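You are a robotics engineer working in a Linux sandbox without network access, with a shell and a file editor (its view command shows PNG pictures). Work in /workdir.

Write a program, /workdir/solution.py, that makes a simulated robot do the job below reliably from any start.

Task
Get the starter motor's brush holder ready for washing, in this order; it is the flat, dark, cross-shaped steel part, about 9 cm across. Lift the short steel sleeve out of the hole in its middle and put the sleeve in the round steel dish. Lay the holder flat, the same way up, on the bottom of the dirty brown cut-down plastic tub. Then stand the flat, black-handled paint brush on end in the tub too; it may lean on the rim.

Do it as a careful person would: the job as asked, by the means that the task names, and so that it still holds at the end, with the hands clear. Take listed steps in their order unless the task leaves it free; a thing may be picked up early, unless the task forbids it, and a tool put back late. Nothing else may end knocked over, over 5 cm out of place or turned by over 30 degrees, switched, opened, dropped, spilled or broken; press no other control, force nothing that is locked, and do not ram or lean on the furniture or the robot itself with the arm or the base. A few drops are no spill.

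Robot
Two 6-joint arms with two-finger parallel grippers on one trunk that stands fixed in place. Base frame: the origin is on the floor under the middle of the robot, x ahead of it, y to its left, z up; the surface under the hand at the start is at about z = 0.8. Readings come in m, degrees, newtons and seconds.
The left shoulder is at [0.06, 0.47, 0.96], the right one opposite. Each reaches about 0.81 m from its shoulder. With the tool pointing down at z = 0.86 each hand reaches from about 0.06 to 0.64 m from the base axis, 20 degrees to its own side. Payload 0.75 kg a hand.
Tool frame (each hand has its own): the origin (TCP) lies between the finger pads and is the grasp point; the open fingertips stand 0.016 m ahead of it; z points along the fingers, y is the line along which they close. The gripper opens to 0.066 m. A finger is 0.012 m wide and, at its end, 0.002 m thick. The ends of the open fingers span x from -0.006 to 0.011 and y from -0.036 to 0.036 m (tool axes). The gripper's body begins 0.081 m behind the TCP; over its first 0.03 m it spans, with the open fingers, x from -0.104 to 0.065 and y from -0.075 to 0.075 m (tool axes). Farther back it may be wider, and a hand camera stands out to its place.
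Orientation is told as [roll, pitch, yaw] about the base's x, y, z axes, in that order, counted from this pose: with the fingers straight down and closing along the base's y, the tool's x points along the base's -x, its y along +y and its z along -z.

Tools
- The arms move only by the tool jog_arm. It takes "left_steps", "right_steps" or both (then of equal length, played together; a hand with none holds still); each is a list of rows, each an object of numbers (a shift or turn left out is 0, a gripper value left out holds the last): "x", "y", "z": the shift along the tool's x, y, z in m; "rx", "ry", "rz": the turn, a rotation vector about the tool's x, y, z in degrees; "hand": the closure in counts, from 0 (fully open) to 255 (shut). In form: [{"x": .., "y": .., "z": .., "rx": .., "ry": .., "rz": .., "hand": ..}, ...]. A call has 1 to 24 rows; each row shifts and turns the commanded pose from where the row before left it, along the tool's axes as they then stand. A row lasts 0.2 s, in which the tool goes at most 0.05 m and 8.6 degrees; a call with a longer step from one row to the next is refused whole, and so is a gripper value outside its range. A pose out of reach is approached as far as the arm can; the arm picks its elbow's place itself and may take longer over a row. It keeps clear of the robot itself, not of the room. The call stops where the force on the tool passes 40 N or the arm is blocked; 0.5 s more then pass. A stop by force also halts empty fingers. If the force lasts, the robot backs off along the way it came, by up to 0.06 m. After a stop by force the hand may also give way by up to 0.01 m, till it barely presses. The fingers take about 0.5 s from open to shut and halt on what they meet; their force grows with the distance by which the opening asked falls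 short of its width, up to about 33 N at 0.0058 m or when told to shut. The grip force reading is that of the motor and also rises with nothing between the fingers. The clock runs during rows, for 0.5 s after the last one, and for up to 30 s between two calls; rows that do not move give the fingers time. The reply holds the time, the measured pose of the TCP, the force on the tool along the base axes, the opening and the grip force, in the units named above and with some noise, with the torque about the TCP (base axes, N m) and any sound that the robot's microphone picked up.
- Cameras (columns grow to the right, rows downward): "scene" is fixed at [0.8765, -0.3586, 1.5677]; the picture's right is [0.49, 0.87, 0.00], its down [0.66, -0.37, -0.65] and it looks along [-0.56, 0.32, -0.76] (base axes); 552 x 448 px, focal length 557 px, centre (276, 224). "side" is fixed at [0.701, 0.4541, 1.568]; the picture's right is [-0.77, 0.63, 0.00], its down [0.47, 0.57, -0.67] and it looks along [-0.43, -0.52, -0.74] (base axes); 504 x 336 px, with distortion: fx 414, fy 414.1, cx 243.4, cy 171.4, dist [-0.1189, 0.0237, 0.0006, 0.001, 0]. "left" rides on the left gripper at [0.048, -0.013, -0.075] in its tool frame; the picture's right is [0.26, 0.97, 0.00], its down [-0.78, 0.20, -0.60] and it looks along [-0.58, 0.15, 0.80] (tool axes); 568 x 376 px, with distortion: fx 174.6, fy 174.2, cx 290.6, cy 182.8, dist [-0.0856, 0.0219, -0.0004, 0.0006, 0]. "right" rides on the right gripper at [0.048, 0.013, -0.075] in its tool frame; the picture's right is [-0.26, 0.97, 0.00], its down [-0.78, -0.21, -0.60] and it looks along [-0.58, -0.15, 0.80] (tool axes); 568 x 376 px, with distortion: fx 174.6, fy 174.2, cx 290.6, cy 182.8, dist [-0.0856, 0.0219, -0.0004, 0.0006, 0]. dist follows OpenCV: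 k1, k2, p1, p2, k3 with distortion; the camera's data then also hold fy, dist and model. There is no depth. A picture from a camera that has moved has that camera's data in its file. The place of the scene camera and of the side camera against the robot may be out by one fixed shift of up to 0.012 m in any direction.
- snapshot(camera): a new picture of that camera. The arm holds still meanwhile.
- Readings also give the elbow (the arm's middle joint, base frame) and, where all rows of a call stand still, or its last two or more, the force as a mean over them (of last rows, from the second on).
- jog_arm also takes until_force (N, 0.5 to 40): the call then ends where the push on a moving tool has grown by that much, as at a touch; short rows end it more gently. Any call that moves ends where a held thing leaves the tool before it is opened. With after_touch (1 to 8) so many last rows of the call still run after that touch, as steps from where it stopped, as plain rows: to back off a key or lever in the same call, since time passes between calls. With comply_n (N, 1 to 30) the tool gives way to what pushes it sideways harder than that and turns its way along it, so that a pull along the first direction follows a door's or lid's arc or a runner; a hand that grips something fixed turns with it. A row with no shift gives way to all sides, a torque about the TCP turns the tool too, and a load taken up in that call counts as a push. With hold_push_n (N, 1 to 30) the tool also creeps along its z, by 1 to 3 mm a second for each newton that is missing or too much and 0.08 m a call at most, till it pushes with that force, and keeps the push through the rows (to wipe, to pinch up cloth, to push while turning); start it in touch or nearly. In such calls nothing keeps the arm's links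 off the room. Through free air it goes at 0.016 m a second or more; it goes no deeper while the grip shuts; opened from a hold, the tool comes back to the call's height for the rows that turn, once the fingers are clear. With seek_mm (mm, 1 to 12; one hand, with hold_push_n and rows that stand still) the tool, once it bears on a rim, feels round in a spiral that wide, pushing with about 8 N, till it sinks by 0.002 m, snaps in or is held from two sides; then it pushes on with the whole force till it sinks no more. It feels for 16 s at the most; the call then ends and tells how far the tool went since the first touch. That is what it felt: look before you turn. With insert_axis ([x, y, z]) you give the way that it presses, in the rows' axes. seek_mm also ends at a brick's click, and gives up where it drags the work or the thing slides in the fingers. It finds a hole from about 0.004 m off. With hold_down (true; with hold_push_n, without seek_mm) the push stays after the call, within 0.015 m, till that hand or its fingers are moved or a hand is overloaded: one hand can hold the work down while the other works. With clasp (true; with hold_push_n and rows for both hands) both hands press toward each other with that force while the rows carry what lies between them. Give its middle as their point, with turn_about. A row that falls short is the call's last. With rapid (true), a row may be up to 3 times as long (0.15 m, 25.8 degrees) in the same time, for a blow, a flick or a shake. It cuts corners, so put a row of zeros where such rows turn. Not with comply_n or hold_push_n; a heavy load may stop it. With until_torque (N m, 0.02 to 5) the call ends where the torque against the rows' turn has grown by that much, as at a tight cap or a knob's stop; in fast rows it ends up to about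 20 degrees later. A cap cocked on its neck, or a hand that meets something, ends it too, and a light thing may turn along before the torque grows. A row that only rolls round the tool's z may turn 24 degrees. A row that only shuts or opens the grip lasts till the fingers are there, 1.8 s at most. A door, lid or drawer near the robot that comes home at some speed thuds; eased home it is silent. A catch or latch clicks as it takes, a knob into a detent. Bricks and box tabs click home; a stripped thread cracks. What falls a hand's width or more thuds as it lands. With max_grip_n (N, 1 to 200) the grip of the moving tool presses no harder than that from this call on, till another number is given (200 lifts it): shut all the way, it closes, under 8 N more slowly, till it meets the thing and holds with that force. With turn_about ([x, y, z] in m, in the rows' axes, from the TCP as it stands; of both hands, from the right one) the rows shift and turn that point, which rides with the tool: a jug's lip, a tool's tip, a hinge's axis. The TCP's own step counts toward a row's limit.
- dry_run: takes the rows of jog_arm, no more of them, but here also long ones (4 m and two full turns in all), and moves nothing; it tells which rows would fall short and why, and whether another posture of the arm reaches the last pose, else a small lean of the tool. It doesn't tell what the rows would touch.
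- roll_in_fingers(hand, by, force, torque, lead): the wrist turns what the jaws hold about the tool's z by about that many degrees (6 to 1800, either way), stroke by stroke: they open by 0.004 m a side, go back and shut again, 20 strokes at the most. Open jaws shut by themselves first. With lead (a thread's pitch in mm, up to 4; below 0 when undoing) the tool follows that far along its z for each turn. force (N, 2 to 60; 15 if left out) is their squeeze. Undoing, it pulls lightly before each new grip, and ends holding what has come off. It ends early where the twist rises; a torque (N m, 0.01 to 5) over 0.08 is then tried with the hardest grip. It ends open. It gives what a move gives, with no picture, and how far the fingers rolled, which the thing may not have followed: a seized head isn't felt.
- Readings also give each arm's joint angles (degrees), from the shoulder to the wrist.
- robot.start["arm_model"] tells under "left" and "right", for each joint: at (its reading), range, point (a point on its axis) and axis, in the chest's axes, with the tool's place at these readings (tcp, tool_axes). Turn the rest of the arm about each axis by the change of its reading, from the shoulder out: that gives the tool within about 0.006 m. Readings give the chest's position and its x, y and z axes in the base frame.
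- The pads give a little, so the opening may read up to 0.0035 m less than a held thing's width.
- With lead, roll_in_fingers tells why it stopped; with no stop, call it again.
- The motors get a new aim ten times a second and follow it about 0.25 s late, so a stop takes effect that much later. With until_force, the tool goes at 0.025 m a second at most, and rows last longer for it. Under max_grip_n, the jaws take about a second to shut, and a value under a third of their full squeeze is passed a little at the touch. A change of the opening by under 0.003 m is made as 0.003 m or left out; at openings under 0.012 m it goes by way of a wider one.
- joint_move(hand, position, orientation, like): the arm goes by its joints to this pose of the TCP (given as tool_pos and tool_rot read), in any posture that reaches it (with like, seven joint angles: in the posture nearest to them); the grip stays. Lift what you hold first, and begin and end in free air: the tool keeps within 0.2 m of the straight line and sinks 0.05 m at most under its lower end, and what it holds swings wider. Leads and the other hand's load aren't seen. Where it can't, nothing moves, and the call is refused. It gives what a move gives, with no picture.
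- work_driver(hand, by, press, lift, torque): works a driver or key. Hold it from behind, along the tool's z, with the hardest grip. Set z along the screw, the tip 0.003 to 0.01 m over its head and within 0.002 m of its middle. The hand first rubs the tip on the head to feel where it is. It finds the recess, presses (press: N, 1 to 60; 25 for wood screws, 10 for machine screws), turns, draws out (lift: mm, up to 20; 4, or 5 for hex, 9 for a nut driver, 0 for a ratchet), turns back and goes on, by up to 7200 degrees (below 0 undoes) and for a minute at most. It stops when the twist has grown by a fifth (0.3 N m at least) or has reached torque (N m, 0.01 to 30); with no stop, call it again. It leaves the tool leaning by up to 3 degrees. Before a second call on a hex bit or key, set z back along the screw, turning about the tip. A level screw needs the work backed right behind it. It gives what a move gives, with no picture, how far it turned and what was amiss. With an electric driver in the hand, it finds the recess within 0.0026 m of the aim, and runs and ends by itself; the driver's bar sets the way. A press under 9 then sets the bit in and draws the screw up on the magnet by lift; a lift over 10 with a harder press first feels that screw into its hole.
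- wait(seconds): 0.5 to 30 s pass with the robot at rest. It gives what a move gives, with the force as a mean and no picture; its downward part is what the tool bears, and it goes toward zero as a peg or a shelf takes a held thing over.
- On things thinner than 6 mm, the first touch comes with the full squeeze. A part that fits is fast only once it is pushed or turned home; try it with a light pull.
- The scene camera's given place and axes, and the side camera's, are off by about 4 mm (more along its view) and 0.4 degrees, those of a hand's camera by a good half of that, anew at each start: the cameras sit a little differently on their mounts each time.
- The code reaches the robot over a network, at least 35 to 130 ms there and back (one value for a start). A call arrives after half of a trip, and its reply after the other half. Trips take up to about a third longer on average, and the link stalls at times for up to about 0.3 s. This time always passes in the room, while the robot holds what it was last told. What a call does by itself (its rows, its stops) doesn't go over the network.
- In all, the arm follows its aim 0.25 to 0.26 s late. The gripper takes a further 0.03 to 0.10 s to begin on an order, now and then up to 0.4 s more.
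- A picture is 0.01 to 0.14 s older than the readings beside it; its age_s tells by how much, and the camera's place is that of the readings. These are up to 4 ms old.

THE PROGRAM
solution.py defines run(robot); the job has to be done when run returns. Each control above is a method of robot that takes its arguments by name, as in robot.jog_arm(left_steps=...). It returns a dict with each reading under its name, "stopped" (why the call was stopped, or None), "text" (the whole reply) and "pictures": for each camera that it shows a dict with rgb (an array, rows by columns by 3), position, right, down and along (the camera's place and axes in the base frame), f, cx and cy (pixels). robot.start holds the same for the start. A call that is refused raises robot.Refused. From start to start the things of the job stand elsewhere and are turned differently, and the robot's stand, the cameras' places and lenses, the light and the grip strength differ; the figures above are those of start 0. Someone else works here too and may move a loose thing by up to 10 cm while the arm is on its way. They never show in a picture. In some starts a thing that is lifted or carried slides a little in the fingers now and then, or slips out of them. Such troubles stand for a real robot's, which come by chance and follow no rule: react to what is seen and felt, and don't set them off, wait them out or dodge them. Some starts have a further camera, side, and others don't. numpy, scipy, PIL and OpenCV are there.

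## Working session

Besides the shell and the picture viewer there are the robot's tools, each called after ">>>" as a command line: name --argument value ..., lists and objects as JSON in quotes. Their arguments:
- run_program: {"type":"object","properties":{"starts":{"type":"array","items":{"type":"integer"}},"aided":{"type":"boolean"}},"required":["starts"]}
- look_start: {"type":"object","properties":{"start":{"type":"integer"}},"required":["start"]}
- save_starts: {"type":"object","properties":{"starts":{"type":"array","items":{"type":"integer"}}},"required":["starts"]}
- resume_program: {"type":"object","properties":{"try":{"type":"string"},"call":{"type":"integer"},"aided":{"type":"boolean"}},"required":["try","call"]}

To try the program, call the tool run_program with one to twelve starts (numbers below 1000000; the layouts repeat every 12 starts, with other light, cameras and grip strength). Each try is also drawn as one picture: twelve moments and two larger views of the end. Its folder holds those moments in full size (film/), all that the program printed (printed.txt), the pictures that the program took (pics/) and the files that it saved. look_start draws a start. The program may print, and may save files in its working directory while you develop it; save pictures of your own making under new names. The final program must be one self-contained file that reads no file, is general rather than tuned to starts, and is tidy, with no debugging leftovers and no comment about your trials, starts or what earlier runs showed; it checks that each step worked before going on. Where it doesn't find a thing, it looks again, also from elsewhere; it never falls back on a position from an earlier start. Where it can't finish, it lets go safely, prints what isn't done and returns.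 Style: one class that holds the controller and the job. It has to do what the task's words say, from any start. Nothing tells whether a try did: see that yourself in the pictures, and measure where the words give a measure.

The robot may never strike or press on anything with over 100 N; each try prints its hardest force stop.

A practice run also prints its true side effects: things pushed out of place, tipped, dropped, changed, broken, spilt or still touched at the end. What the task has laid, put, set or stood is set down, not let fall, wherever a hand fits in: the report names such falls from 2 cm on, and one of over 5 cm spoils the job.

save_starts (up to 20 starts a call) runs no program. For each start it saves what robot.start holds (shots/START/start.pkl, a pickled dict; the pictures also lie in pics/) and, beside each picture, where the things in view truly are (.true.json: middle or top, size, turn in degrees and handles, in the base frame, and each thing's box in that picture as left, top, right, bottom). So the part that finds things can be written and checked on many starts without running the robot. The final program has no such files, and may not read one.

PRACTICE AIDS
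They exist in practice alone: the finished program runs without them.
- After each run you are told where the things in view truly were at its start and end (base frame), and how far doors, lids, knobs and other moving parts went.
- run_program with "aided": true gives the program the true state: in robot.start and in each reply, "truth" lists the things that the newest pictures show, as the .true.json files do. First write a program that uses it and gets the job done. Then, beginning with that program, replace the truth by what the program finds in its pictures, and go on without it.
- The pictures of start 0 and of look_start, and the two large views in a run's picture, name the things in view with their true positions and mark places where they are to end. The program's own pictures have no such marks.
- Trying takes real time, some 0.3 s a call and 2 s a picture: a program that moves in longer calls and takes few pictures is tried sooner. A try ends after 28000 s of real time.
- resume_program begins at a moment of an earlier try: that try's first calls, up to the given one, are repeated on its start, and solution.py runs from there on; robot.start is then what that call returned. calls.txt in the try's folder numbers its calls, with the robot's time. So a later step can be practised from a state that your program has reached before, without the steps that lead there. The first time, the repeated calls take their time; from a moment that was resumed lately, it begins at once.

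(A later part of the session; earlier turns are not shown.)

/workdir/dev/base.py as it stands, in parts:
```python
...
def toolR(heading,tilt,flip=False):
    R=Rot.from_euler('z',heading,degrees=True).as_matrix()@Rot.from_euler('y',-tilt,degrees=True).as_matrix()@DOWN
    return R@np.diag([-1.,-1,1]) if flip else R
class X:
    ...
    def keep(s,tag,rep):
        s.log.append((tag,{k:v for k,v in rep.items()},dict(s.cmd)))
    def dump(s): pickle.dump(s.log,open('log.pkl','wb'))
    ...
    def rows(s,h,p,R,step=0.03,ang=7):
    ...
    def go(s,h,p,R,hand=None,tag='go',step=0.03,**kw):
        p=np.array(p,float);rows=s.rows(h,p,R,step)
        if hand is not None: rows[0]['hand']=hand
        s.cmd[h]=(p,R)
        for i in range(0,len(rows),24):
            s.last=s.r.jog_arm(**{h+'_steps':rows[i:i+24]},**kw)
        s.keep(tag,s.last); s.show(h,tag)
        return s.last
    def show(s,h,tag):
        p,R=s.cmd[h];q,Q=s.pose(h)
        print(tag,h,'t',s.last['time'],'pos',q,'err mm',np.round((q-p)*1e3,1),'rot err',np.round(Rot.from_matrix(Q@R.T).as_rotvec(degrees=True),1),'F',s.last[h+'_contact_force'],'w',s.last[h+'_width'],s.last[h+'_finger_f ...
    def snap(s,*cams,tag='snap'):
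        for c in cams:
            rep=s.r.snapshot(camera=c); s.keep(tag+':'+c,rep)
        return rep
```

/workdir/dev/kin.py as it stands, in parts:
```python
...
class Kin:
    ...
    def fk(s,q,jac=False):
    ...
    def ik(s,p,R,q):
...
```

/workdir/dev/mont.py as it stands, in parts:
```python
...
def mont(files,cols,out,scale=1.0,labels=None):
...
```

View /tmp/a.png

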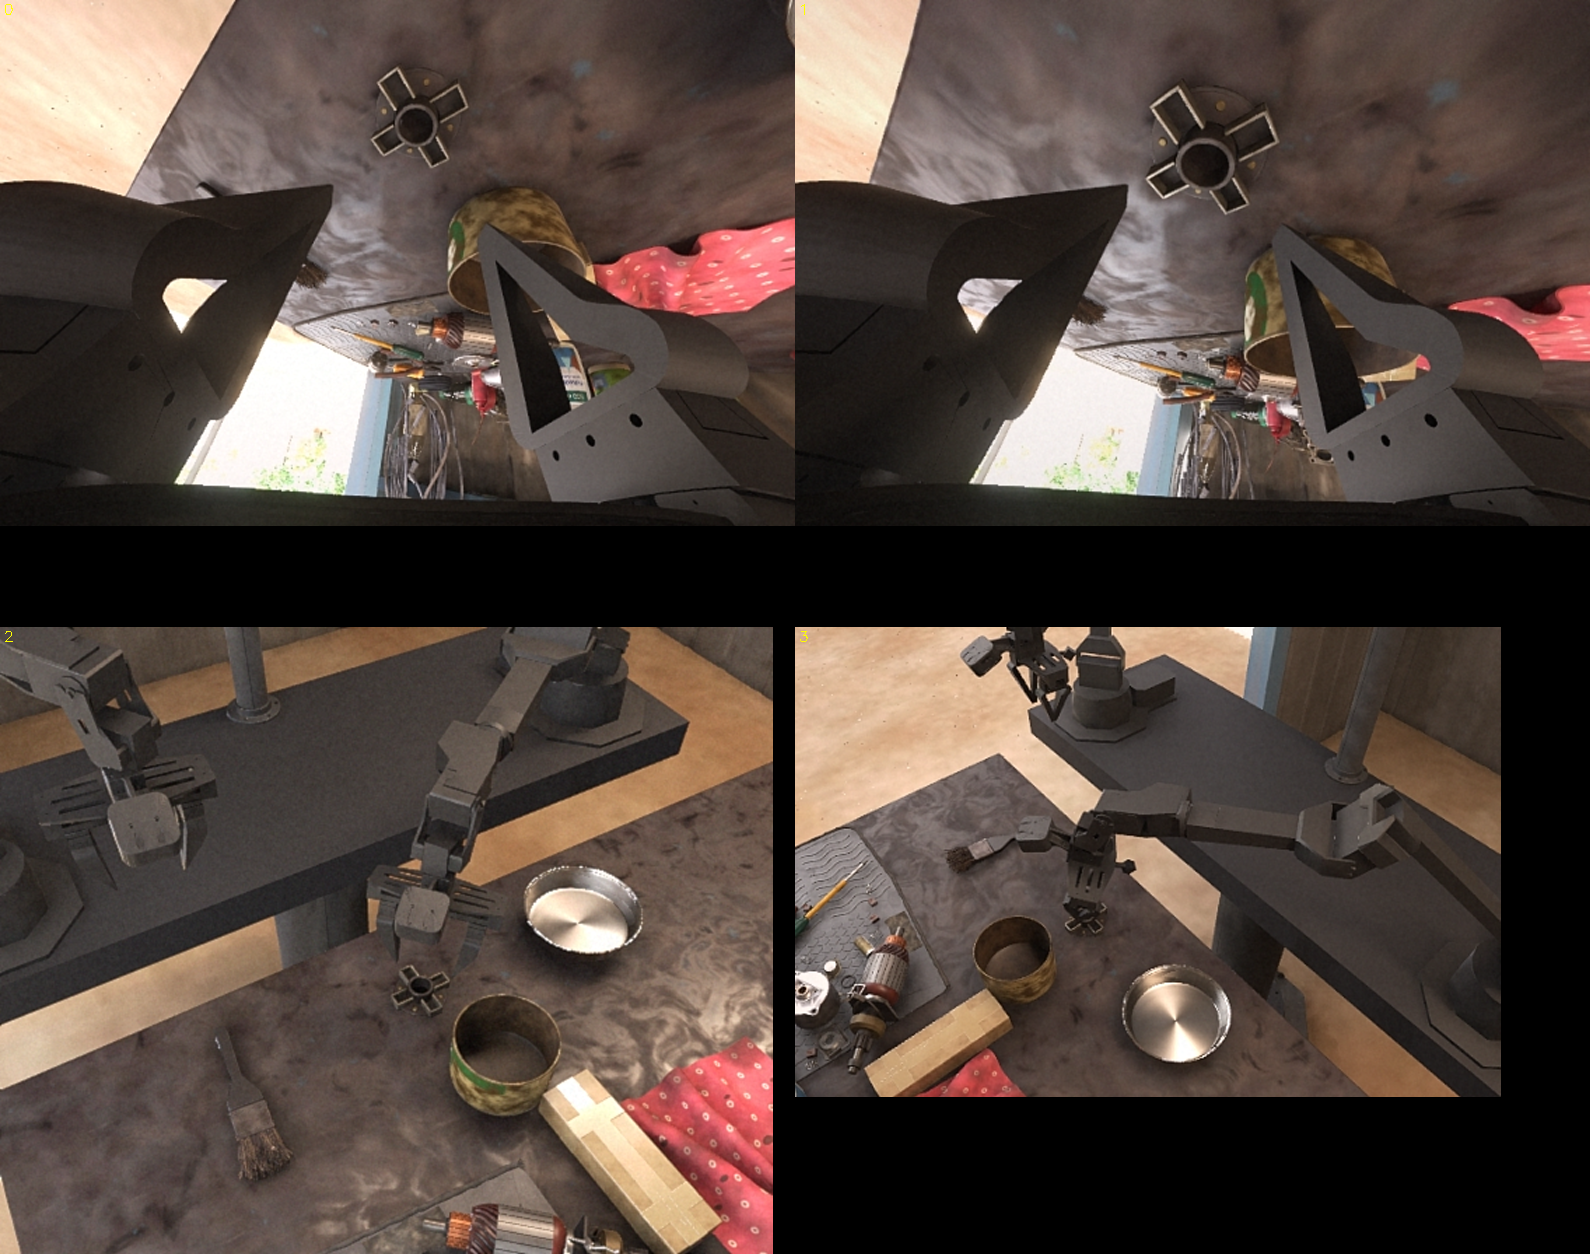

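```bash
cd /workdir; cat > dev/e2.py <<'E'
def run(robot):
    x=X(robot); h='right'
    T={t['name']:t for t in robot.start['truth']}
    K=Kin(robot.start,h)
    x.go('left',[0.25,0.35,1.05],toolR(0,0))
    H=np.array(T['brush holder']['centre'])
    for hd,tl,z in((45,10,0.92),(45,10,0.87),(45,10,0.845),(45,25,0.85),(90,20,0.85),(0,20,0.86),(120,0,0.86)):
        x.go(h,[H[0]-0.005,H[1]-0.005,z],toolR(hd,tl)); x.last=robot.wait(seconds=1); x.snap(h)
    x.go(h,[H[0],H[1],0.95],toolR(45,20))
    U=np.array(T['cut-down tub']['centre'])
    for hd,tl,z,d in((45,30,0.98,0.0),(45,30,0.93,0.02),(45,30,0.91,0.0)):
        x.go(h,[U[0]+d,U[1]+d,z],toolR(hd,tl)); x.last=robot.wait(seconds=1); x.snap(h)
    x.go(h,[H[0],H[1],0.98],toolR(45,20))
    B=np.array(T['paint brush']['centre']); yw=T['paint brush']['yaw']
    for hd,tl,z in((yw,0,0.95),(yw,0,0.88),(yw,0,0.85),(yw+90,0,0.88),(yw,25,0.86)):
        x.go(h,[B[0],B[1],z],toolR(hd,tl)); x.last=robot.wait(seconds=1); x.snap(h)
    x.go(h,[0.45,-0.2,0.95],toolR(35,15))
    q0=K.ik(*x.cmd[h],np.array(x.last[h+'_joint angles'])[J])
    for j in (1,2,4,0):
        q=q0.copy()
        for d in (4,0,0,'w',-.4,-.4,-.4,-.4,-.4,-.4,-.4,-.4,-.4,-.4,0,0,'w',-4,0,0,'w',.4,.4,.4,.4,.4,.4,.4,.4,.4,.4):
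            if d=='w':
                x.last=robot.wait(seconds=5); x.keep('wait',x.last); continue
            q[j]+=d; x.go(h,*K.fk(q),tag=f'j{j} {d}')
    D=np.array(T['steel parts dish']['centre'])
    x.go(h,[0.3,-0.35,1.05],toolR(0,0))
    for hd,tl,z in((-40,0,0.98),(-40,15,0.9)):
        x.go('left',[D[0],D[1],z],toolR(hd,tl)); x.last=robot.wait(seconds=1); x.snap('left')
    x.go('left',[0.25,0.35,1.05],toolR(0,0))
    # silhouettes in front of the scene camera
    c=robot.start['pictures']['scene']; C=np.array(c['position']);a=np.array(c['along']);rt=np.array(c['right']);dn=np.array(c['down'])
    P=C+0.42*a+0.02*rt+0.06*dn
    print(P)
    z=rt*0.6+dn*0.8
    for k,xx in enumerate((a,np.cross(z,a))):
        xx=xx*np.sign(-xx[2]); R=np.array([xx,np.cross(z,xx),z]).T
        print(robot.dry_run(right_steps=[x.rows(h,P,R,step=10,ang=400)[0]])['text'])
        x.go(h,P,R,hand=0); x.last=robot.wait(seconds=1); x.snap('scene',h)
        x.go(h,P,R,hand=190); x.last=robot.wait(seconds=1); x.snap('scene',h)
    for v in (255,220,160,128,96,64,32,0):
        x.go(h,P,R,hand=v,tag=f'hand{v}'); x.last=robot.wait(seconds=1); x.show(h,'w'); x.keep('w',x.last); x.snap(h)
    x.dump()
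E
cat dev/base.py dev/kin.py dev/e2.py > solution.py
```

```text
(no output)
```

>>> run_program --starts '[0]' --aided true

```text
start 0: the program ran to its end; ended at 275 s after 223 calls; force stops 0; side effects: none; picture: runs/003_start0/film.png
truly, at the start (base frame, m): keeper sleeve middle [0.41, -0.05, 0.809], turned -90.0 degrees; dish top [0.421, 0.183, 0.814], turned -64.0 degrees; brush holder middle [0.41, -0.05, 0.806], turned -90.0 degrees; wash tub top [0.55, -0.03, 0.804], turned -90.0 degrees; paint brush middle [0.438, -0.294, 0.806], turned -6.0 degrees; cut-down tub middle [0.55, -0.03, 0.837], turned -90.0 degrees; steel parts dish middle [0.421, 0.183, 0.821], turned -64.0 degrees; scrap of emery cloth middle [0.662, -0.215, 0.806], its own corners [[0.646, -0.172, 0.805], [0.642, -0.257, 0.807], [0.679, -0.258, 0.806], [0.682, -0.174, 0.807]], 94% lying open
truly, at the end (base frame, m): keeper sleeve middle [0.41, -0.05, 0.809], turned -90.0 degrees; dish top [0.421, 0.183, 0.814], turned -64.0 degrees; brush holder middle [0.41, -0.05, 0.806], turned -90.0 degrees; wash tub top [0.55, -0.03, 0.804], turned -90.0 degrees; paint brush middle [0.438, -0.294, 0.806], turned -6.0 degrees; cut-down tub middle [0.55, -0.03, 0.837], turned -90.0 degrees; spray trigger middle [0.909, -0.053, 1.037], turned to -0.0 degrees (shut 0.0, open 16.0); steel parts dish middle [0.421, 0.183, 0.821], turned -64.0 degrees; spray head middle [0.913, -0.038, 0.943], turned -104.0 degrees; shift fork middle [0.767, -0.088, 0.868], turned to -0.0 degrees (shut 0.0, open 22.0); starter armature middle [0.741, -0.11, 0.834], turned -131.0 degrees; solenoid plunger middle [0.722, -0.205, 0.813], turned -80.0 degrees; carbon brush middle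 [0.69, -0.272, 0.811], turned 10.0 degrees; scrap of emery cloth middle [0.662, -0.215, 0.806], its own corners [[0.646, -0.172, 0.805], [0.642, -0.257, 0.807], [0.679, -0.258, 0.806], [0.682, -0.174, 0.807]], 94% lying open; centre plate middle [0.757, -0.091, 0.839], turned to 0.0 degrees (shut 0.0, open 360.0); carbon brush middle [0.678, -0.308, 0.811], turned -80.0 degrees
truly, parts that move: centre plate turns from 0 (shut) to 360 (open) degrees: 0 at the start, 0 to 0 on the way, 0 at the end; shift fork turns from 0 (shut) to 22 (open) degrees: -0 at the start, -0 to -0 on the way, -0 at the end; drive pinion slides from 0 (shut) to 15 (open) mm: -0 at the start, -0 to -0 on the way, -0 at the end; spring coil slides from 0 (shut) to 5 (open) mm: 0 at the start, 0 to 0 on the way, 0 at the end; tester switch turns from -18 (shut) to 18 (open) degrees: -17.9 at the start, -17.9 to -17.9 on the way, -17.9 at the end; spray trigger turns from 0 (shut) to 16 (open) degrees: -0 at the start, -0 to -0 on the way, -0 at the end
rot err [-0.2  2.7  0.4] F [-4.5, -1.7, 1.1] w 0.0171 0.0 
every row is in reach
go right t 248.7 pos [ 0.6752 -0.2354  1.1973] err mm [-13.8  -5.5 -11.7] rot err [-0.3  3.2  0.2] F [-7.2, -3.4, -3.3] w 0.066 0.0 
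go right t 251.5 pos [ 0.6742 -0.2358  1.2001] err mm [-14.8  -5.9  -8.9] rot err [-0.4  2.9  0.5] F [-4.6, -3.3, -1.2] w 0.0171 0.1 
hand255 right t 254.3 pos [ 0.6742 -0.2359  1.2003] err mm [-14.8  -6.   -8.7] rot err [-0.4  2.9  0.5] F [-3.7, -1.1, 0.2] w 0.0 25.4 
w right t 256.0 pos [ 0.6743 -0.2359  1.2003] err mm [-14.7  -6.   -8.7] rot err [-0.4  2.9  0.5] F [-3.6, -2.1, 0.5] w 0.0 25.1 
hand220 right t 257.1 pos [ 0.6744 -0.2359  1.1999] err mm [-14.6  -6.   -9.1] rot err [-0.4  2.9  0.5] F [2.2, 1.2, 2.9] w 0.0099 0.1 
w right t 258.7 pos [ 0.6764 -0.2348  1.1921] err mm [-12.6  -4.9 -16.9] rot err [-0.7  3.6  0.6] F [7.0, 2.6, 3.1] w 0.0099 0.1 
hand160 right t 259.9 pos [ 0.6783 -0.2344  1.1887] err mm [-10.7  -4.5 -20.3] rot err [-0.8  3.6  0.6] F [-4.1, -3.0, -5.8] w 0.0249 0.1 
w right t 261.5 pos [ 0.6779 -0.2343  1.1894] err mm [-11.1  -4.4 -19.6] rot err [-0.8  3.6  0.6] F [-3.7, -2.2, -4.3] w 0.0249 0.1 
hand128 right t 262.4 pos [ 0.6778 -0.2343  1.1896] err mm [-11.2  -4.4 -19.4] rot err [-0.8  3.6  0.6] F [-2.2, -0.7, -4.4] w 0.033 0.1 
w right t 264.0 pos [ 0.6778 -0.2344  1.1899] err mm [-11.2  -4.5 -19.1] rot err [-0.8  3.5  0.5] F [-1.5, -1.5, -3.5] w 0.033 0.0 
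hand96 right t 265.1 pos [ 0.6777 -0.2344  1.1902] err mm [-11.3  -4.5 -18.8] rot err [-0.8  3.5  0.5] F [-0.7, -0.6, -3.9] w 0.0411 0.0 
w right t 266.8 pos [ 0.6776 -0.2345  1.1908] err mm [-11.4  -4.6 -18.2] rot err [-0.8  3.5  0.5] F [-0.8, 0.1, -2.2] w 0.0411 0.0 
hand64 right t 267.9 pos [ 0.6748 -0.2356  1.1987] err mm [-14.2  -5.7 -10.3] rot err [-0.5  3.   0.5] F [-5.9, -1.5, -2.3] w 0.0489 0.1 
w right t 269.4 pos [ 0.6747 -0.2356  1.1991] err mm [-14.3  -5.7  -9.9] rot err [-0.5  2.9  0.5] F [-5.1, -2.7, -1.1] w 0.0489 0.1 
hand32 right t 270.6 pos [ 0.6747 -0.2356  1.1992] err mm [-14.3  -5.7  -9.8] rot err [-0.5  2.9  0.5] F [-3.0, -2.3, -0.5] w 0.0579 0.1 
w right t 272.2 pos [ 0.6747 -0.2356  1.1992] err mm [-14.3  -5.7  -9.8] rot err [-0.5  2.9  0.5] F [-2.9, -1.8, -0.5] w 0.0579 0.0 
hand0 right t 273.1 pos [ 0.6747 -0.2356  1.1991] err mm [-14.3  -5.7  -9.9] rot err [-0.5  2.9  0.5] F [-0.2, -1.0, 1.0] w 0.066 0.0 
w right t 274.7 pos [ 0.6748 -0.2356  1.1989] err mm [-14.2  -5.7 -10.1] rot err [-0.5  2.9  0.5] F [-1.0, -0.6, 1.7] w 0.066 0.0
```

```bash
cd /workdir; cat > dev/an2.py <<'E'
import sys,pickle;sys.path.insert(0,'dev')
from base import *;from kin import *
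import matplotlib
E
python3 -c "import matplotlib" ; cat > dev/an2.py <<'E'
import sys,pickle;sys.path.insert(0,'dev')
from base import *;from kin import *
np.set_printoptions(precision=2,suppress=True,linewidth=200)
L=pickle.load(open(sys.argv[1]+'/log.pkl','rb'));h=sys.argv[2]
K=Kin(L[0][1],h);out={};j=None
for tag,r,cmd in L:
    if h+'_tool_pos' not in r: continue
    q=np.array(r[h+'_joint angles'])[J]
    qc=K.ik(*cmd[h],q)
    if tag[0]=='j': j=int(tag[1])
    elif tag!='wait': j=None
    if j is None:
        if tag=='go': print(f'{tag:6s}',qc,q-qc)
    else: out.setdefault(j,[]).append(f"{tag.split()[-1]}:{q[j]:.1f}({(q-qc)[j]:+.2f})")
for j in out: print(j,' '.join(out[j]))
E
python3 dev/an2.py runs/003_start0 right; ls runs/003_start0/pics/*.png | xargs -n1 basename | tr '\n' ' '
```

```text
go     [50.18  6.98 81.1   0.09 92.52 50.04] [-0.08  0.02 -0.1   0.11  0.08 -0.04]
go     [50.63 32.65 69.63 -1.05 67.82  5.9 ] [ 0.27 -0.65  0.57 -0.05  0.28  0.3 ]
go     [50.63 35.63 74.34 -1.12 60.13  6.06] [ 0.17 -0.43 -0.74  0.02  0.57 -0.06]
go     [50.63 37.56 75.98 -1.17 56.56  6.15] [ 0.07 -0.66 -0.68  0.07  0.64 -0.15]
go     [51.25 29.96 92.09 -4.81 33.22  9.65] [-0.15  1.84 -0.59  0.51  0.78 -0.65]
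go     [ 45.15  34.94  81.62  18.19  50.45 -54.93] [ 0.15 -0.54  0.28  0.01 -0.05  0.33]
go     [ 56.31  35.88  77.8  -19.89  56.58  65.88] [-0.11 -0.48  0.1  -0.01 -0.08 -0.28]
go     [ 50.27  43.46  61.42  -0.04  75.13 -69.76] [ 0.03 -0.46  0.18 -0.06 -0.23  0.46]
go     [50.94 26.2  76.36 -2.4  57.61  6.83] [-0.24  2.   -0.76  0.3   0.59 -0.53]
go     [41.38 47.22 36.47  1.97 66.42 -3.97] [ 0.12 -0.32  0.53 -0.17 -0.02 -0.03]
go     [41.56 60.93 19.6   1.83 69.56 -3.67] [-0.06  1.27 -2.8   0.17  1.94 -0.23]
go     [41.38 47.37 49.6   2.26 53.15 -4.53] [ 0.12  3.33 -2.3   0.14  1.35  0.13]
go     [50.94 25.11 72.31 -2.28 62.75  6.59] [-0.04  1.69 -0.01  0.08 -0.55 -0.39]
go     [24.97 13.9  93.    0.02 73.14 30.92] [-0.07  1.8  -0.6   0.18 -0.14 -0.82]
go     [24.97 19.02 99.79  0.03 61.24 30.91] [-0.17 -0.62 -0.59  0.57  0.46 -0.81]
go     [ 24.97  21.93 101.75   0.03  56.36  30.91] [-0.17 -0.63 -0.65  0.67  0.64 -0.81]
go     [ 24.98  18.99  99.82  -0.05  61.21 -59.04] [-0.08  1.61  0.38  0.65 -0.11 -0.36]
go     [ 32.15  12.46 119.11 -29.64  31.81  61.22] [-0.15  0.84 -0.51  1.04 -0.01 -1.02]
go     [34.67 15.31 92.3   0.1  57.44 -0.42] [-0.27 -0.61  0.2  -0.    0.06  0.22]
go     [ 26.57 -17.11 109.89   0.02  87.26  26.53] [-0.37  1.11 -0.29  0.28 -0.46 -0.53]
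go     [ 26.57 -17.11 109.89   0.02  87.26  26.53] [-0.47  0.81 -0.19  0.38 -0.36 -0.53]
go     [ 26.57 -17.11 109.89   0.02  87.26  26.53] [-0.47  0.81 -0.09  0.38 -0.36 -0.53]
go     [ 26.57 -17.11 109.89   0.02  87.26  26.53] [-0.47  0.71  0.01  0.38 -0.36 -0.53]
go     [22.84 42.89 13.   -7.05 65.78 33.88] [-0.14 -0.69  0.    1.15  3.32 -0.78]
go     [22.84 43.19 12.4  -7.04 66.08 33.84] [-0.24 -0.59 -0.    1.04  3.32 -0.34]
go     [ 22.85  42.3   14.2   -7.16  65.16 -56.  ] [-0.25 -0.3  -0.    1.06  3.24 -0.2 ]
go     [ 22.85  42.9   13.    -7.13  65.76 -56.09] [-0.25 -0.6  -0.    1.23  3.34 -0.51]
1 4:18.8(-0.51) 0:18.8(-0.51) 0:18.8(-0.51) wait:18.9(-0.41) -0.4:18.9(-0.01) -0.4:18.9(+0.39) -0.4:18.9(+0.79) -0.4:18.9(+1.19) -0.4:18.9(+1.59) -0.4:18.8(+1.89) -0.4:18.3(+1.79) -0.4:17.8(+1.69) -0.4:17.6(+1.89) -0.4:16.9(+1.59) 0:16.9(+1.59) 0:16.9(+1.59) wait:16.7(+1.39) -4:12.9(+1.59) 0:12.9(+1.59) 0:12.8(+1.49) wait:12.7(+1.39) 0.4:12.7(+0.99) 0.4:12.7(+0.59) 0.4:12.7(+0.19) 0.4:12.7(-0.21) 0.4:12.8(-0.51) 0.4:13.3(-0.41) 0.4:13.6(-0.51) 0.4:13.8(-0.71) 0.4:14.2(-0.71) 0.4:15.0(-0.31)
2 4:95.6(-0.70) 0:95.7(-0.60) 0:95.8(-0.50) wait:95.9(-0.40) -0.4:95.9(+0.00) -0.4:95.4(-0.10) -0.4:95.3(+0.20) -0.4:94.8(+0.10) -0.4:93.9(-0.40) -0.4:93.7(-0.20) -0.4:93.5(+0.00) -0.4:92.8(-0.30) -0.4:92.7(+0.00) -0.4:92.3(+0.00) 0:92.3(+0.00) 0:92.3(+0.00) wait:92.1(-0.20) -4:88.2(-0.10) 0:88.0(-0.30) 0:88.0(-0.30) wait:87.8(-0.50) 0.4:87.9(-0.80) 0.4:88.6(-0.50) 0.4:89.1(-0.40) 0.4:89.3(-0.60) 0.4:89.6(-0.70) 0.4:90.0(-0.70) 0.4:90.5(-0.60) 0.4:91.1(-0.40) 0.4:91.3(-0.60) 0.4:91.5(-0.80)
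4 4:61.2(-0.24) 0:61.3(-0.14) 0:61.3(-0.14) wait:61.3(-0.14) -0.4:61.4(+0.36) -0.4:61.1(+0.46) -0.4:60.6(+0.36) -0.4:60.3(+0.46) -0.4:60.3(+0.86) -0.4:59.1(+0.06) -0.4:59.1(+0.46) -0.4:58.8(+0.56) -0.4:58.2(+0.36) -0.4:58.2(+0.76) 0:58.2(+0.76) 0:58.0(+0.56) wait:57.9(+0.46) -4:54.1(+0.66) 0:53.9(+0.46) 0:53.9(+0.46) wait:53.8(+0.36) 0.4:53.8(-0.04) 0.4:54.4(+0.16) 0.4:54.6(-0.04) 0.4:55.2(+0.16) 0.4:55.7(+0.26) 0.4:56.0(+0.16) 0.4:56.1(-0.14) 0.4:56.5(-0.14) 0.4:56.9(-0.14) 0.4:57.3(-0.14)
0 4:38.4(-0.27) 0:38.5(-0.17) 0:38.6(-0.07) wait:38.6(-0.07) -0.4:38.3(+0.03) -0.4:38.0(+0.13) -0.4:37.6(+0.13) -0.4:37.1(+0.03) -0.4:36.7(+0.03) -0.4:36.3(+0.03) -0.4:35.9(+0.03) -0.4:35.6(+0.13) -0.4:34.9(-0.17) -0.4:34.5(-0.17) 0:34.5(-0.17) 0:34.5(-0.17) wait:34.5(-0.17) -4:30.5(-0.17) 0:30.5(-0.17) 0:30.5(-0.17) wait:30.5(-0.17) 0.4:30.9(-0.17) 0.4:31.1(-0.37) 0.4:31.6(-0.27) 0.4:31.9(-0.37) 0.4:32.3(-0.37) 0.4:32.7(-0.37) 0.4:33.1(-0.37) 0.4:33.5(-0.37) 0.4:34.0(-0.27) 0.4:34.4(-0.27)
000_left.png 000_right.png 000_scene.png 000_side.png 005_right.png 008_right.png 012_right.png 015_right.png 019_right.png 023_right.png 027_right.png 032_right.png 035_right.png 039_right.png 044_right.png 047_right.png 051_right.png 054_right.png 059_right.png 205_left.png 209_left.png 214_scene.png 215_right.png 218_scene.png 219_right.png 223_scene.png 224_right.png 227_scene.png 228_right.png 231_right.png 234_right.png 237_right.png 240_right.png 244_right.png 247_right.png 250_right.png 253_right.png Traceback (most recent call last):
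  File "<string>", line 1, in <module>
    import matplotlib
ModuleNotFoundError: No module named 'matplotlib'
```

```bash
cd /workdir; cat > dev/zm.py <<'E'
import sys,cv2,numpy as np
sys.path.insert(0,'dev');from mont import mont
# zm.py out cols scale x0 y0 x1 y1 files
out,cols,sc=sys.argv[1],int(sys.argv[2]),float(sys.argv[3]);x0,y0,x1,y1=map(int,sys.argv[4:8])
ims=[(255*(cv2.imread(f)[y0:y1,x0:x1]/255.)**0.7).astype(np.uint8) for f in sys.argv[8:]]
mont(ims,cols,out,sc,[f.split('/')[-1][:-4] for f in sys.argv[8:]])
E
P=runs/003_start0/pics; python3 dev/zm.py /tmp/a.png 2 3.3 160 50 400 240 $P/{012,015,019,027}_right.png;  python3 dev/zm.py /tmp/b.png 3 0.95 0 0 568 376 $P/{032,035,039,044,047,051,054,059}_right.png $P/209_left.png
```

```text
(no output)
```

View /tmp/a.png

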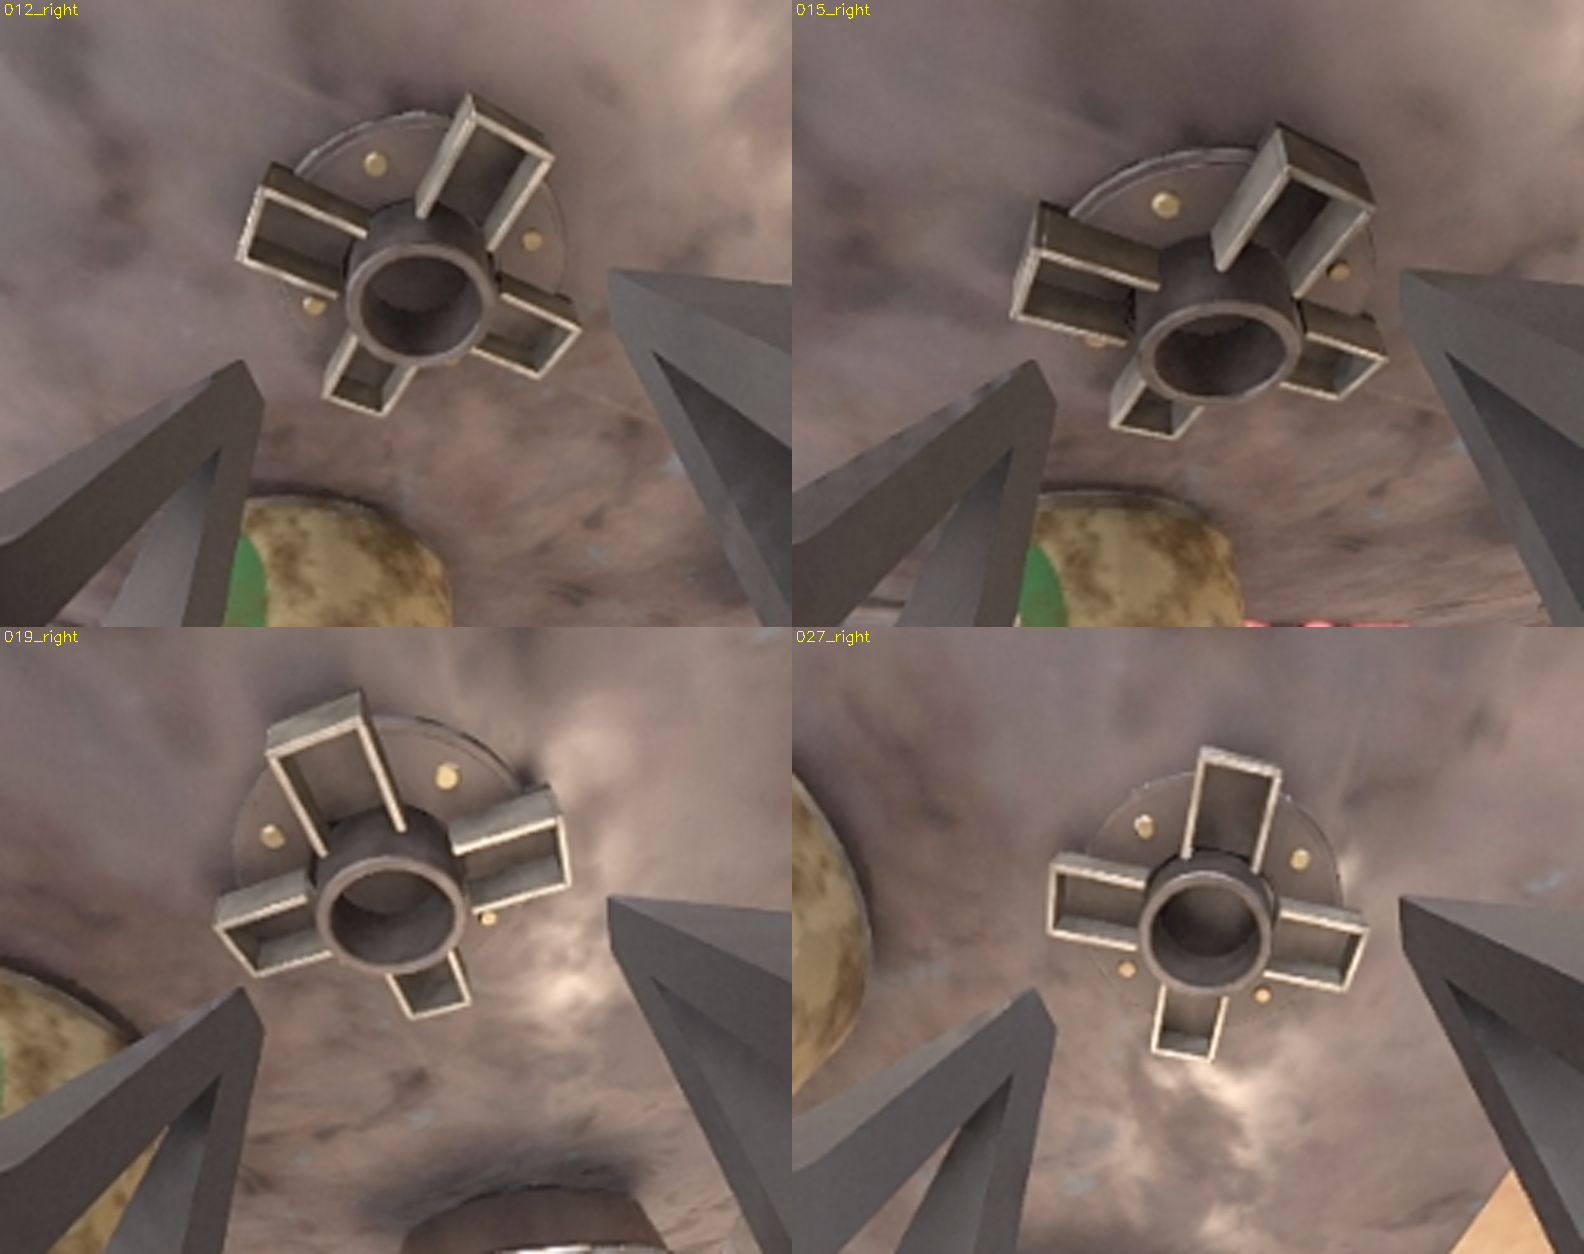

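View /tmp/b.png

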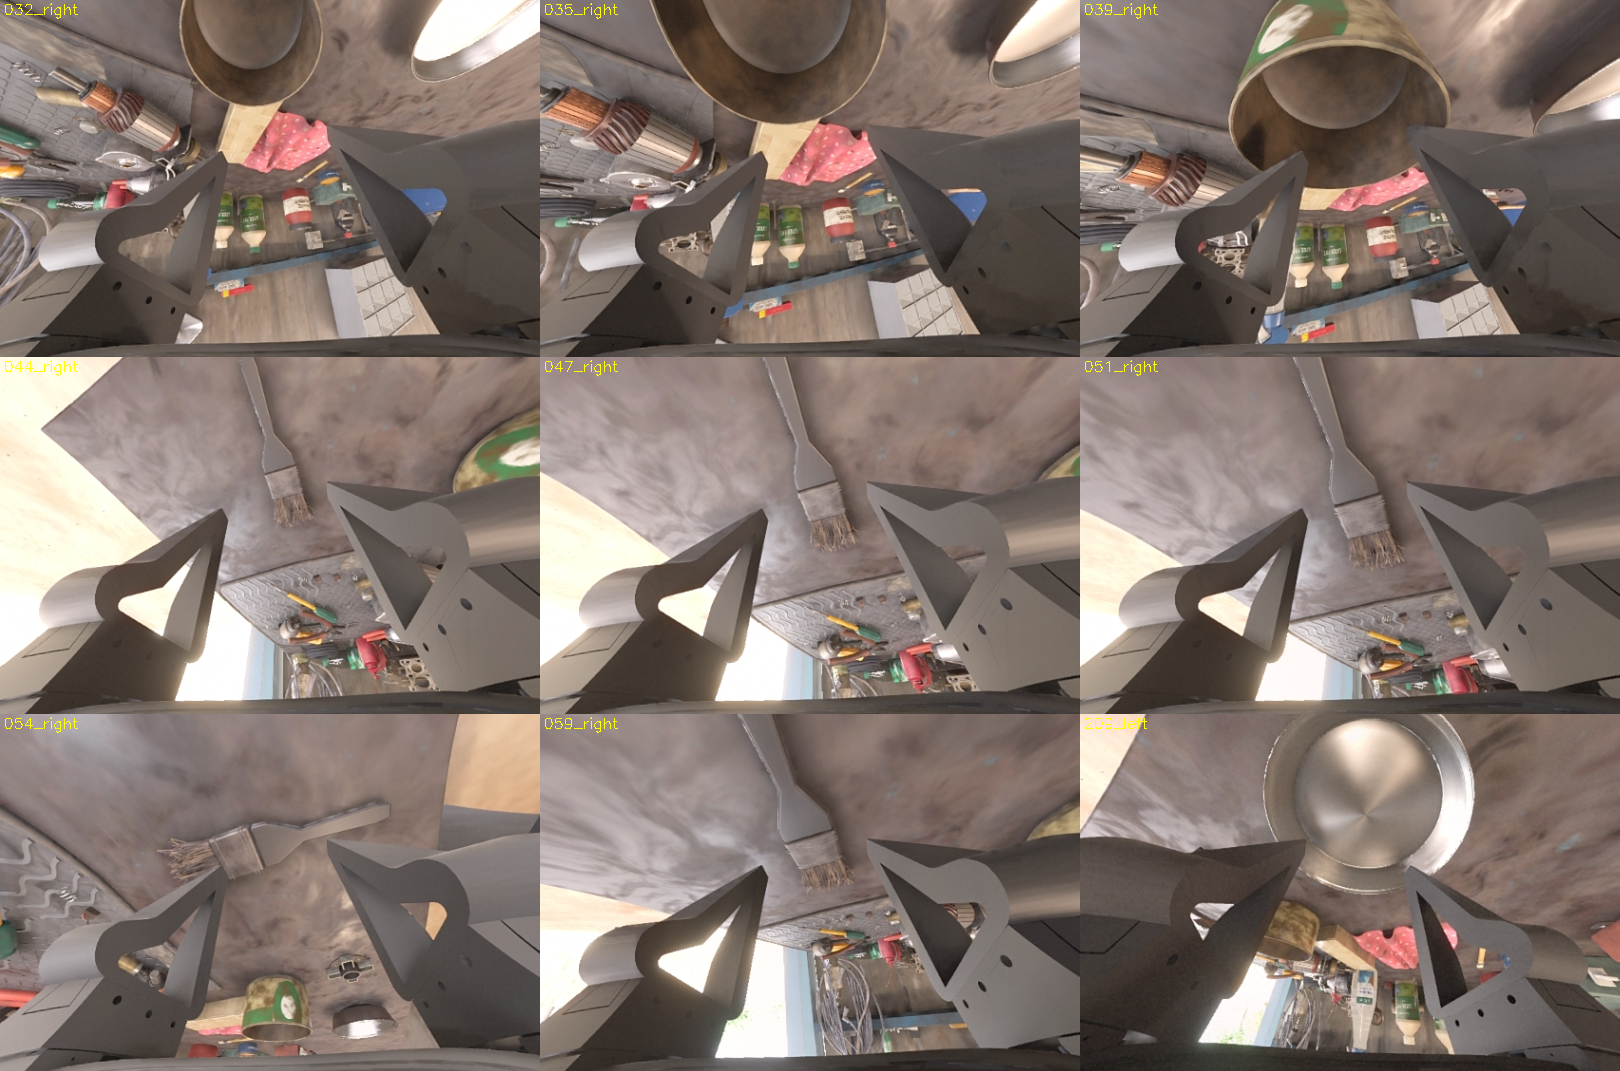

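```bash
cd /workdir; cat > dev/vis.py <<'E'
import numpy as np,cv2,json
from scipy.spatial.transform import Rotation as Rot
from scipy.optimize import least_squares
from scipy import ndimage as ndi
class Cam:
    def __init__(s,d):
        s.C=np.array(d['position'],float); s.R=Rot.from_matrix(np.array([d['right'],d['down'],d['along']],float).T).as_matrix()
        s.f=d['f'];s.fy=d.get('fy',d['f']);s.cx=d['cx'];s.cy=d['cy'];s.k=np.array(d.get('dist',[0]*5),float); s.rgb=d.get('rgb')
    @staticmethod
    def load(f):
        d=json.load(open(f+'.json'));d['rgb']=cv2.imread(f+'.png')[...,::-1].copy();return Cam(d)
    def pix(s,X):
        x=X[...,0]/X[...,2];y=X[...,1]/X[...,2];r=x*x+y*y;k1,k2,p1,p2,k3=s.k
        g=1+r*(k1+r*(k2+r*k3))
        return np.stack([s.f*(x*g+2*p1*x*y+p2*(r+2*x*x))+s.cx-.5,s.fy*(y*g+p1*(r+2*y*y)+2*p2*x*y)+s.cy-.5],-1)
    def proj(s,P): return s.pix((P-s.C)@s.R)
    def ray(s,uv):
        uv=np.asarray(uv,float).reshape(-1,1,2)+.5
        n=cv2.undistortPointsIter(uv,np.array([[s.f,0,s.cx],[0,s.fy,s.cy],[0,0,1]]),s.k,None,None,(3,50,1e-9))[:,0]
        return np.c_[n,np.ones(len(n))]@s.R.T
    def onz(s,uv,z):
        r=s.ray(uv);return s.C+r*((z-s.C[2])/r[:,2])[:,None]
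    def ortho(s,c,z,half,res,yaw=0):
        g=np.arange(-half,half+res/2,res);A,B=np.meshgrid(g,-g);co,si=np.cos(np.radians(yaw)),np.sin(np.radians(yaw))
        P=np.stack([c[0]+co*A-si*B,c[1]+si*A+co*B,np.full_like(A,z)],-1);u=s.proj(P).astype(np.float32)
        return cv2.remap(s.rgb,u[...,0],u[...,1],cv2.INTER_CUBIC)
    def moved(s,v,about):
        import copy;c=copy.copy(s);Q=Rot.from_rotvec(v[3:]).as_matrix();c.R=Q@s.R;c.C=about+Q@(s.C-about)+v[:3];return c
def gam(im,g=0.7): return (255*(np.clip(im,0,255)/255.)**g).astype(np.uint8)
E
cat > dev/fith.py <<'E'
import sys,pickle;sys.path.insert(0,'dev')
from vis import *;from base import *;from mont import mont
np.set_printoptions(precision=2,suppress=True,linewidth=200)
def model(a=0.0358,b=0.0072,r0=0.0165,h=0.0125,rs=0.0135,hs=0.018):
    P=[];T=[]
    for k in range(4):
        Q=Rot.from_euler('z',90*k,degrees=True).as_matrix()
        for s in(-1,1):
            for x in np.linspace(r0+.002,a-.002,8): P.append(Q@[x,s*b,h]);T.append(Q@[1,0,0])
        for y in np.linspace(-b+.002,b-.002,6): P.append(Q@[a,y,h]);T.append(Q@[0,1,0])
    for t in np.linspace(0,2*np.pi,32,endpoint=False): P.append([rs*np.cos(t),rs*np.sin(t),hs]);T.append([-np.sin(t),np.cos(t),0])
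    return np.array(P),np.array(T)
def fit(cam,c,sh={}):
    P,T=model(**sh);P=P+c
    g=np.log(cam.rgb.astype(np.float32).mean(2)+10);rid=ndi.gaussian_filter(g,1.0)-ndi.gaussian_filter(g,3)
    best=None
    for yw in np.radians(np.arange(-8,9,2)):
      for dz in (-.015,-.01,-.005,0,.005,.01):
        u=cam.moved(np.array([0,0,dz,0,0,yw]),c).proj(P)
        D=np.stack(np.meshgrid(np.arange(-30,31),np.arange(-30,31)),-1).reshape(-1,2)
        U=np.round(u[None]+D[:,None]).astype(int);sc=rid[U[...,1].clip(0,375),U[...,0].clip(0,567)].clip(-.1,.2).mean(1)
        if best is None or sc.max()>best[0]: best=(sc.max(),u+D[sc.argmax()])
    v=least_squares(lambda v:(cam.moved(v,c).proj(P)-best[1]).ravel(),np.zeros(6)).x
    for rg in(4,3,2,2,1.5):
        cm=cam.moved(v,c);u=cm.proj(P);t=cm.proj(P+1e-4*T)-u;n=t[:,::-1]*[1,-1];n/=np.linalg.norm(n,axis=1)[:,None]
        o=np.arange(-rg,rg+.01,.1);S=u[:,None]+n[:,None]*o[:,None];pr=ndi.map_coordinates(rid,[S[...,1],S[...,0]],order=3)
        w=u+n*o[pr.argmax(1)][:,None]
        r=least_squares(lambda v:((cam.moved(v,c).proj(P)-w)*n).sum(1),v,loss='soft_l1',f_scale=.3);v=r.x
    return v,w,n,np.median(np.abs(r.fun))
if __name__=='__main__':
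    c=np.array([0.41,-0.05,0.8]);F=[f'runs/003_start0/pics/{i:03d}_right' for i in(5,8,12,15,19,23,27)]+[f'runs/002_start0/pics/{i:03d}_left' for i in(11,15,19)]
    cams=[Cam.load(f) for f in F];sh={}
    for it in range(2):
        R=[fit(cm,c,sh) for cm in cams]
        def res(x):
            P,_=model(a=x[0],b=x[1],rs=x[2],h=x[3]);P=P+c
            return np.concatenate([((cm.moved(x[4+6*i:10+6*i],c).proj(P)-r[1])*r[2]).sum(1) for i,(cm,r) in enumerate(zip(cams,R))]+[[(x[0]-.0360)*1e5]])
        x=least_squares(res,np.concatenate([[.036,.0072,.0135,.0125]]+[r[0] for r in R]),loss='soft_l1',f_scale=.3).x
        sh=dict(a=x[0],b=x[1],rs=x[2],h=x[3]);print(sh)
    ims=[];out={}
    for i,(f,cm,r) in enumerate(zip(F,cams,R)):
        v=x[4+6*i:10+6*i];t=cm.moved(v,c);out[f]=(t.C,t.R)
        side=1 if 'right' in f else -1
        Rc=np.array([[-.26*side,.97,0],[-.78,-.205*side,-.6],[-.58,-.15*side,.8]]).T;Rc=Rot.from_matrix(Rc).as_matrix()
        tcp=lambda k:k.C-k.R@Rc.T@np.array([.048,.013*side,-.075])
        print(f[-9:],'res %.2f'%r[3],'rot',np.degrees(v[3:]),'in tool',(cm.R@Rc.T).T@np.degrees(v[3:]),'dC',(t.C-cm.C)*1e3,'dTCP',(tcp(t)-tcp(cm))*1e3)
        if i in(2,6): 
            for z in(.8+sh['h'],.802): ims.append(gam(t.ortho(c,z,.04,.0001)[...,::-1]))
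    mont(ims,2,'/tmp/a.png');pickle.dump(out,open('/tmp/truecams.pkl','wb'))
E
python3 dev/fith.py
```

```text
{'a': np.float64(0.035999998274584714), 'b': np.float64(0.007785876150986029), 'rs': np.float64(0.013722682382234641), 'h': np.float64(0.012881537437832989)}
{'a': np.float64(0.03599999999561824), 'b': np.float64(0.007786930493771784), 'rs': np.float64(0.01372993367417386), 'h': np.float64(0.01286653832215023)}
005_right res 0.10 rot [-0.76 -0.43 -3.36] in tool [1.4  0.24 3.17] dC [-2.79  7.36 -0.77] dTCP [-0.46  3.38 -0.78]
008_right res 0.10 rot [-0.75 -0.58 -3.2 ] in tool [1.5  0.13 2.98] dC [-3.55  6.72 -0.69] dTCP [-1.11  2.89 -0.58]
012_right res 0.10 rot [-0.64 -0.62 -3.18] in tool [1.45 0.02 2.97] dC [-3.72  6.23 -0.81] dTCP [-1.24  2.54 -0.59]
015_right res 0.11 rot [ 0.18  0.19 -2.63] in tool [0.78 0.01 2.52] dC [-4.22  5.66 -0.16] dTCP [-2.49  2.98 -0.24]
019_right res 0.10 rot [-1.33 -0.1  -3.01] in tool [1.12 1.33 2.8 ] dC [-5.57  3.   -0.24] dTCP [-1.8   0.94 -1.83]
023_right res 0.10 rot [ 0.51 -0.84 -2.92] in tool [ 0.53 -0.85  2.91] dC [-0.69  7.67 -0.53] dTCP [-0.65  4.53  0.38]
027_right res 0.10 rot [-1.91 -1.59 -3.38] in tool [0.43 2.47 3.36] dC [-5.06  4.11  1.18] dTCP [-0.16  2.15 -0.67]
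/011_left res 0.09 rot [-1.54  2.58 -2.59] in tool [3.48 0.73 1.74] dC [3.   9.45 3.6 ] dTCP [-1.51  5.41  2.27]
/015_left res 0.10 rot [-1.45  2.63 -2.15] in tool [3.35 0.84 1.3 ] dC [3.38 8.65 4.75] dTCP [-0.87  5.1   3.29]
/019_left res 0.10 rot [-1.42  2.34 -1.94] in tool [3.08 0.65 1.16] dC [2.39 8.27 4.61] dTCP [-1.41  4.95  3.38]
```

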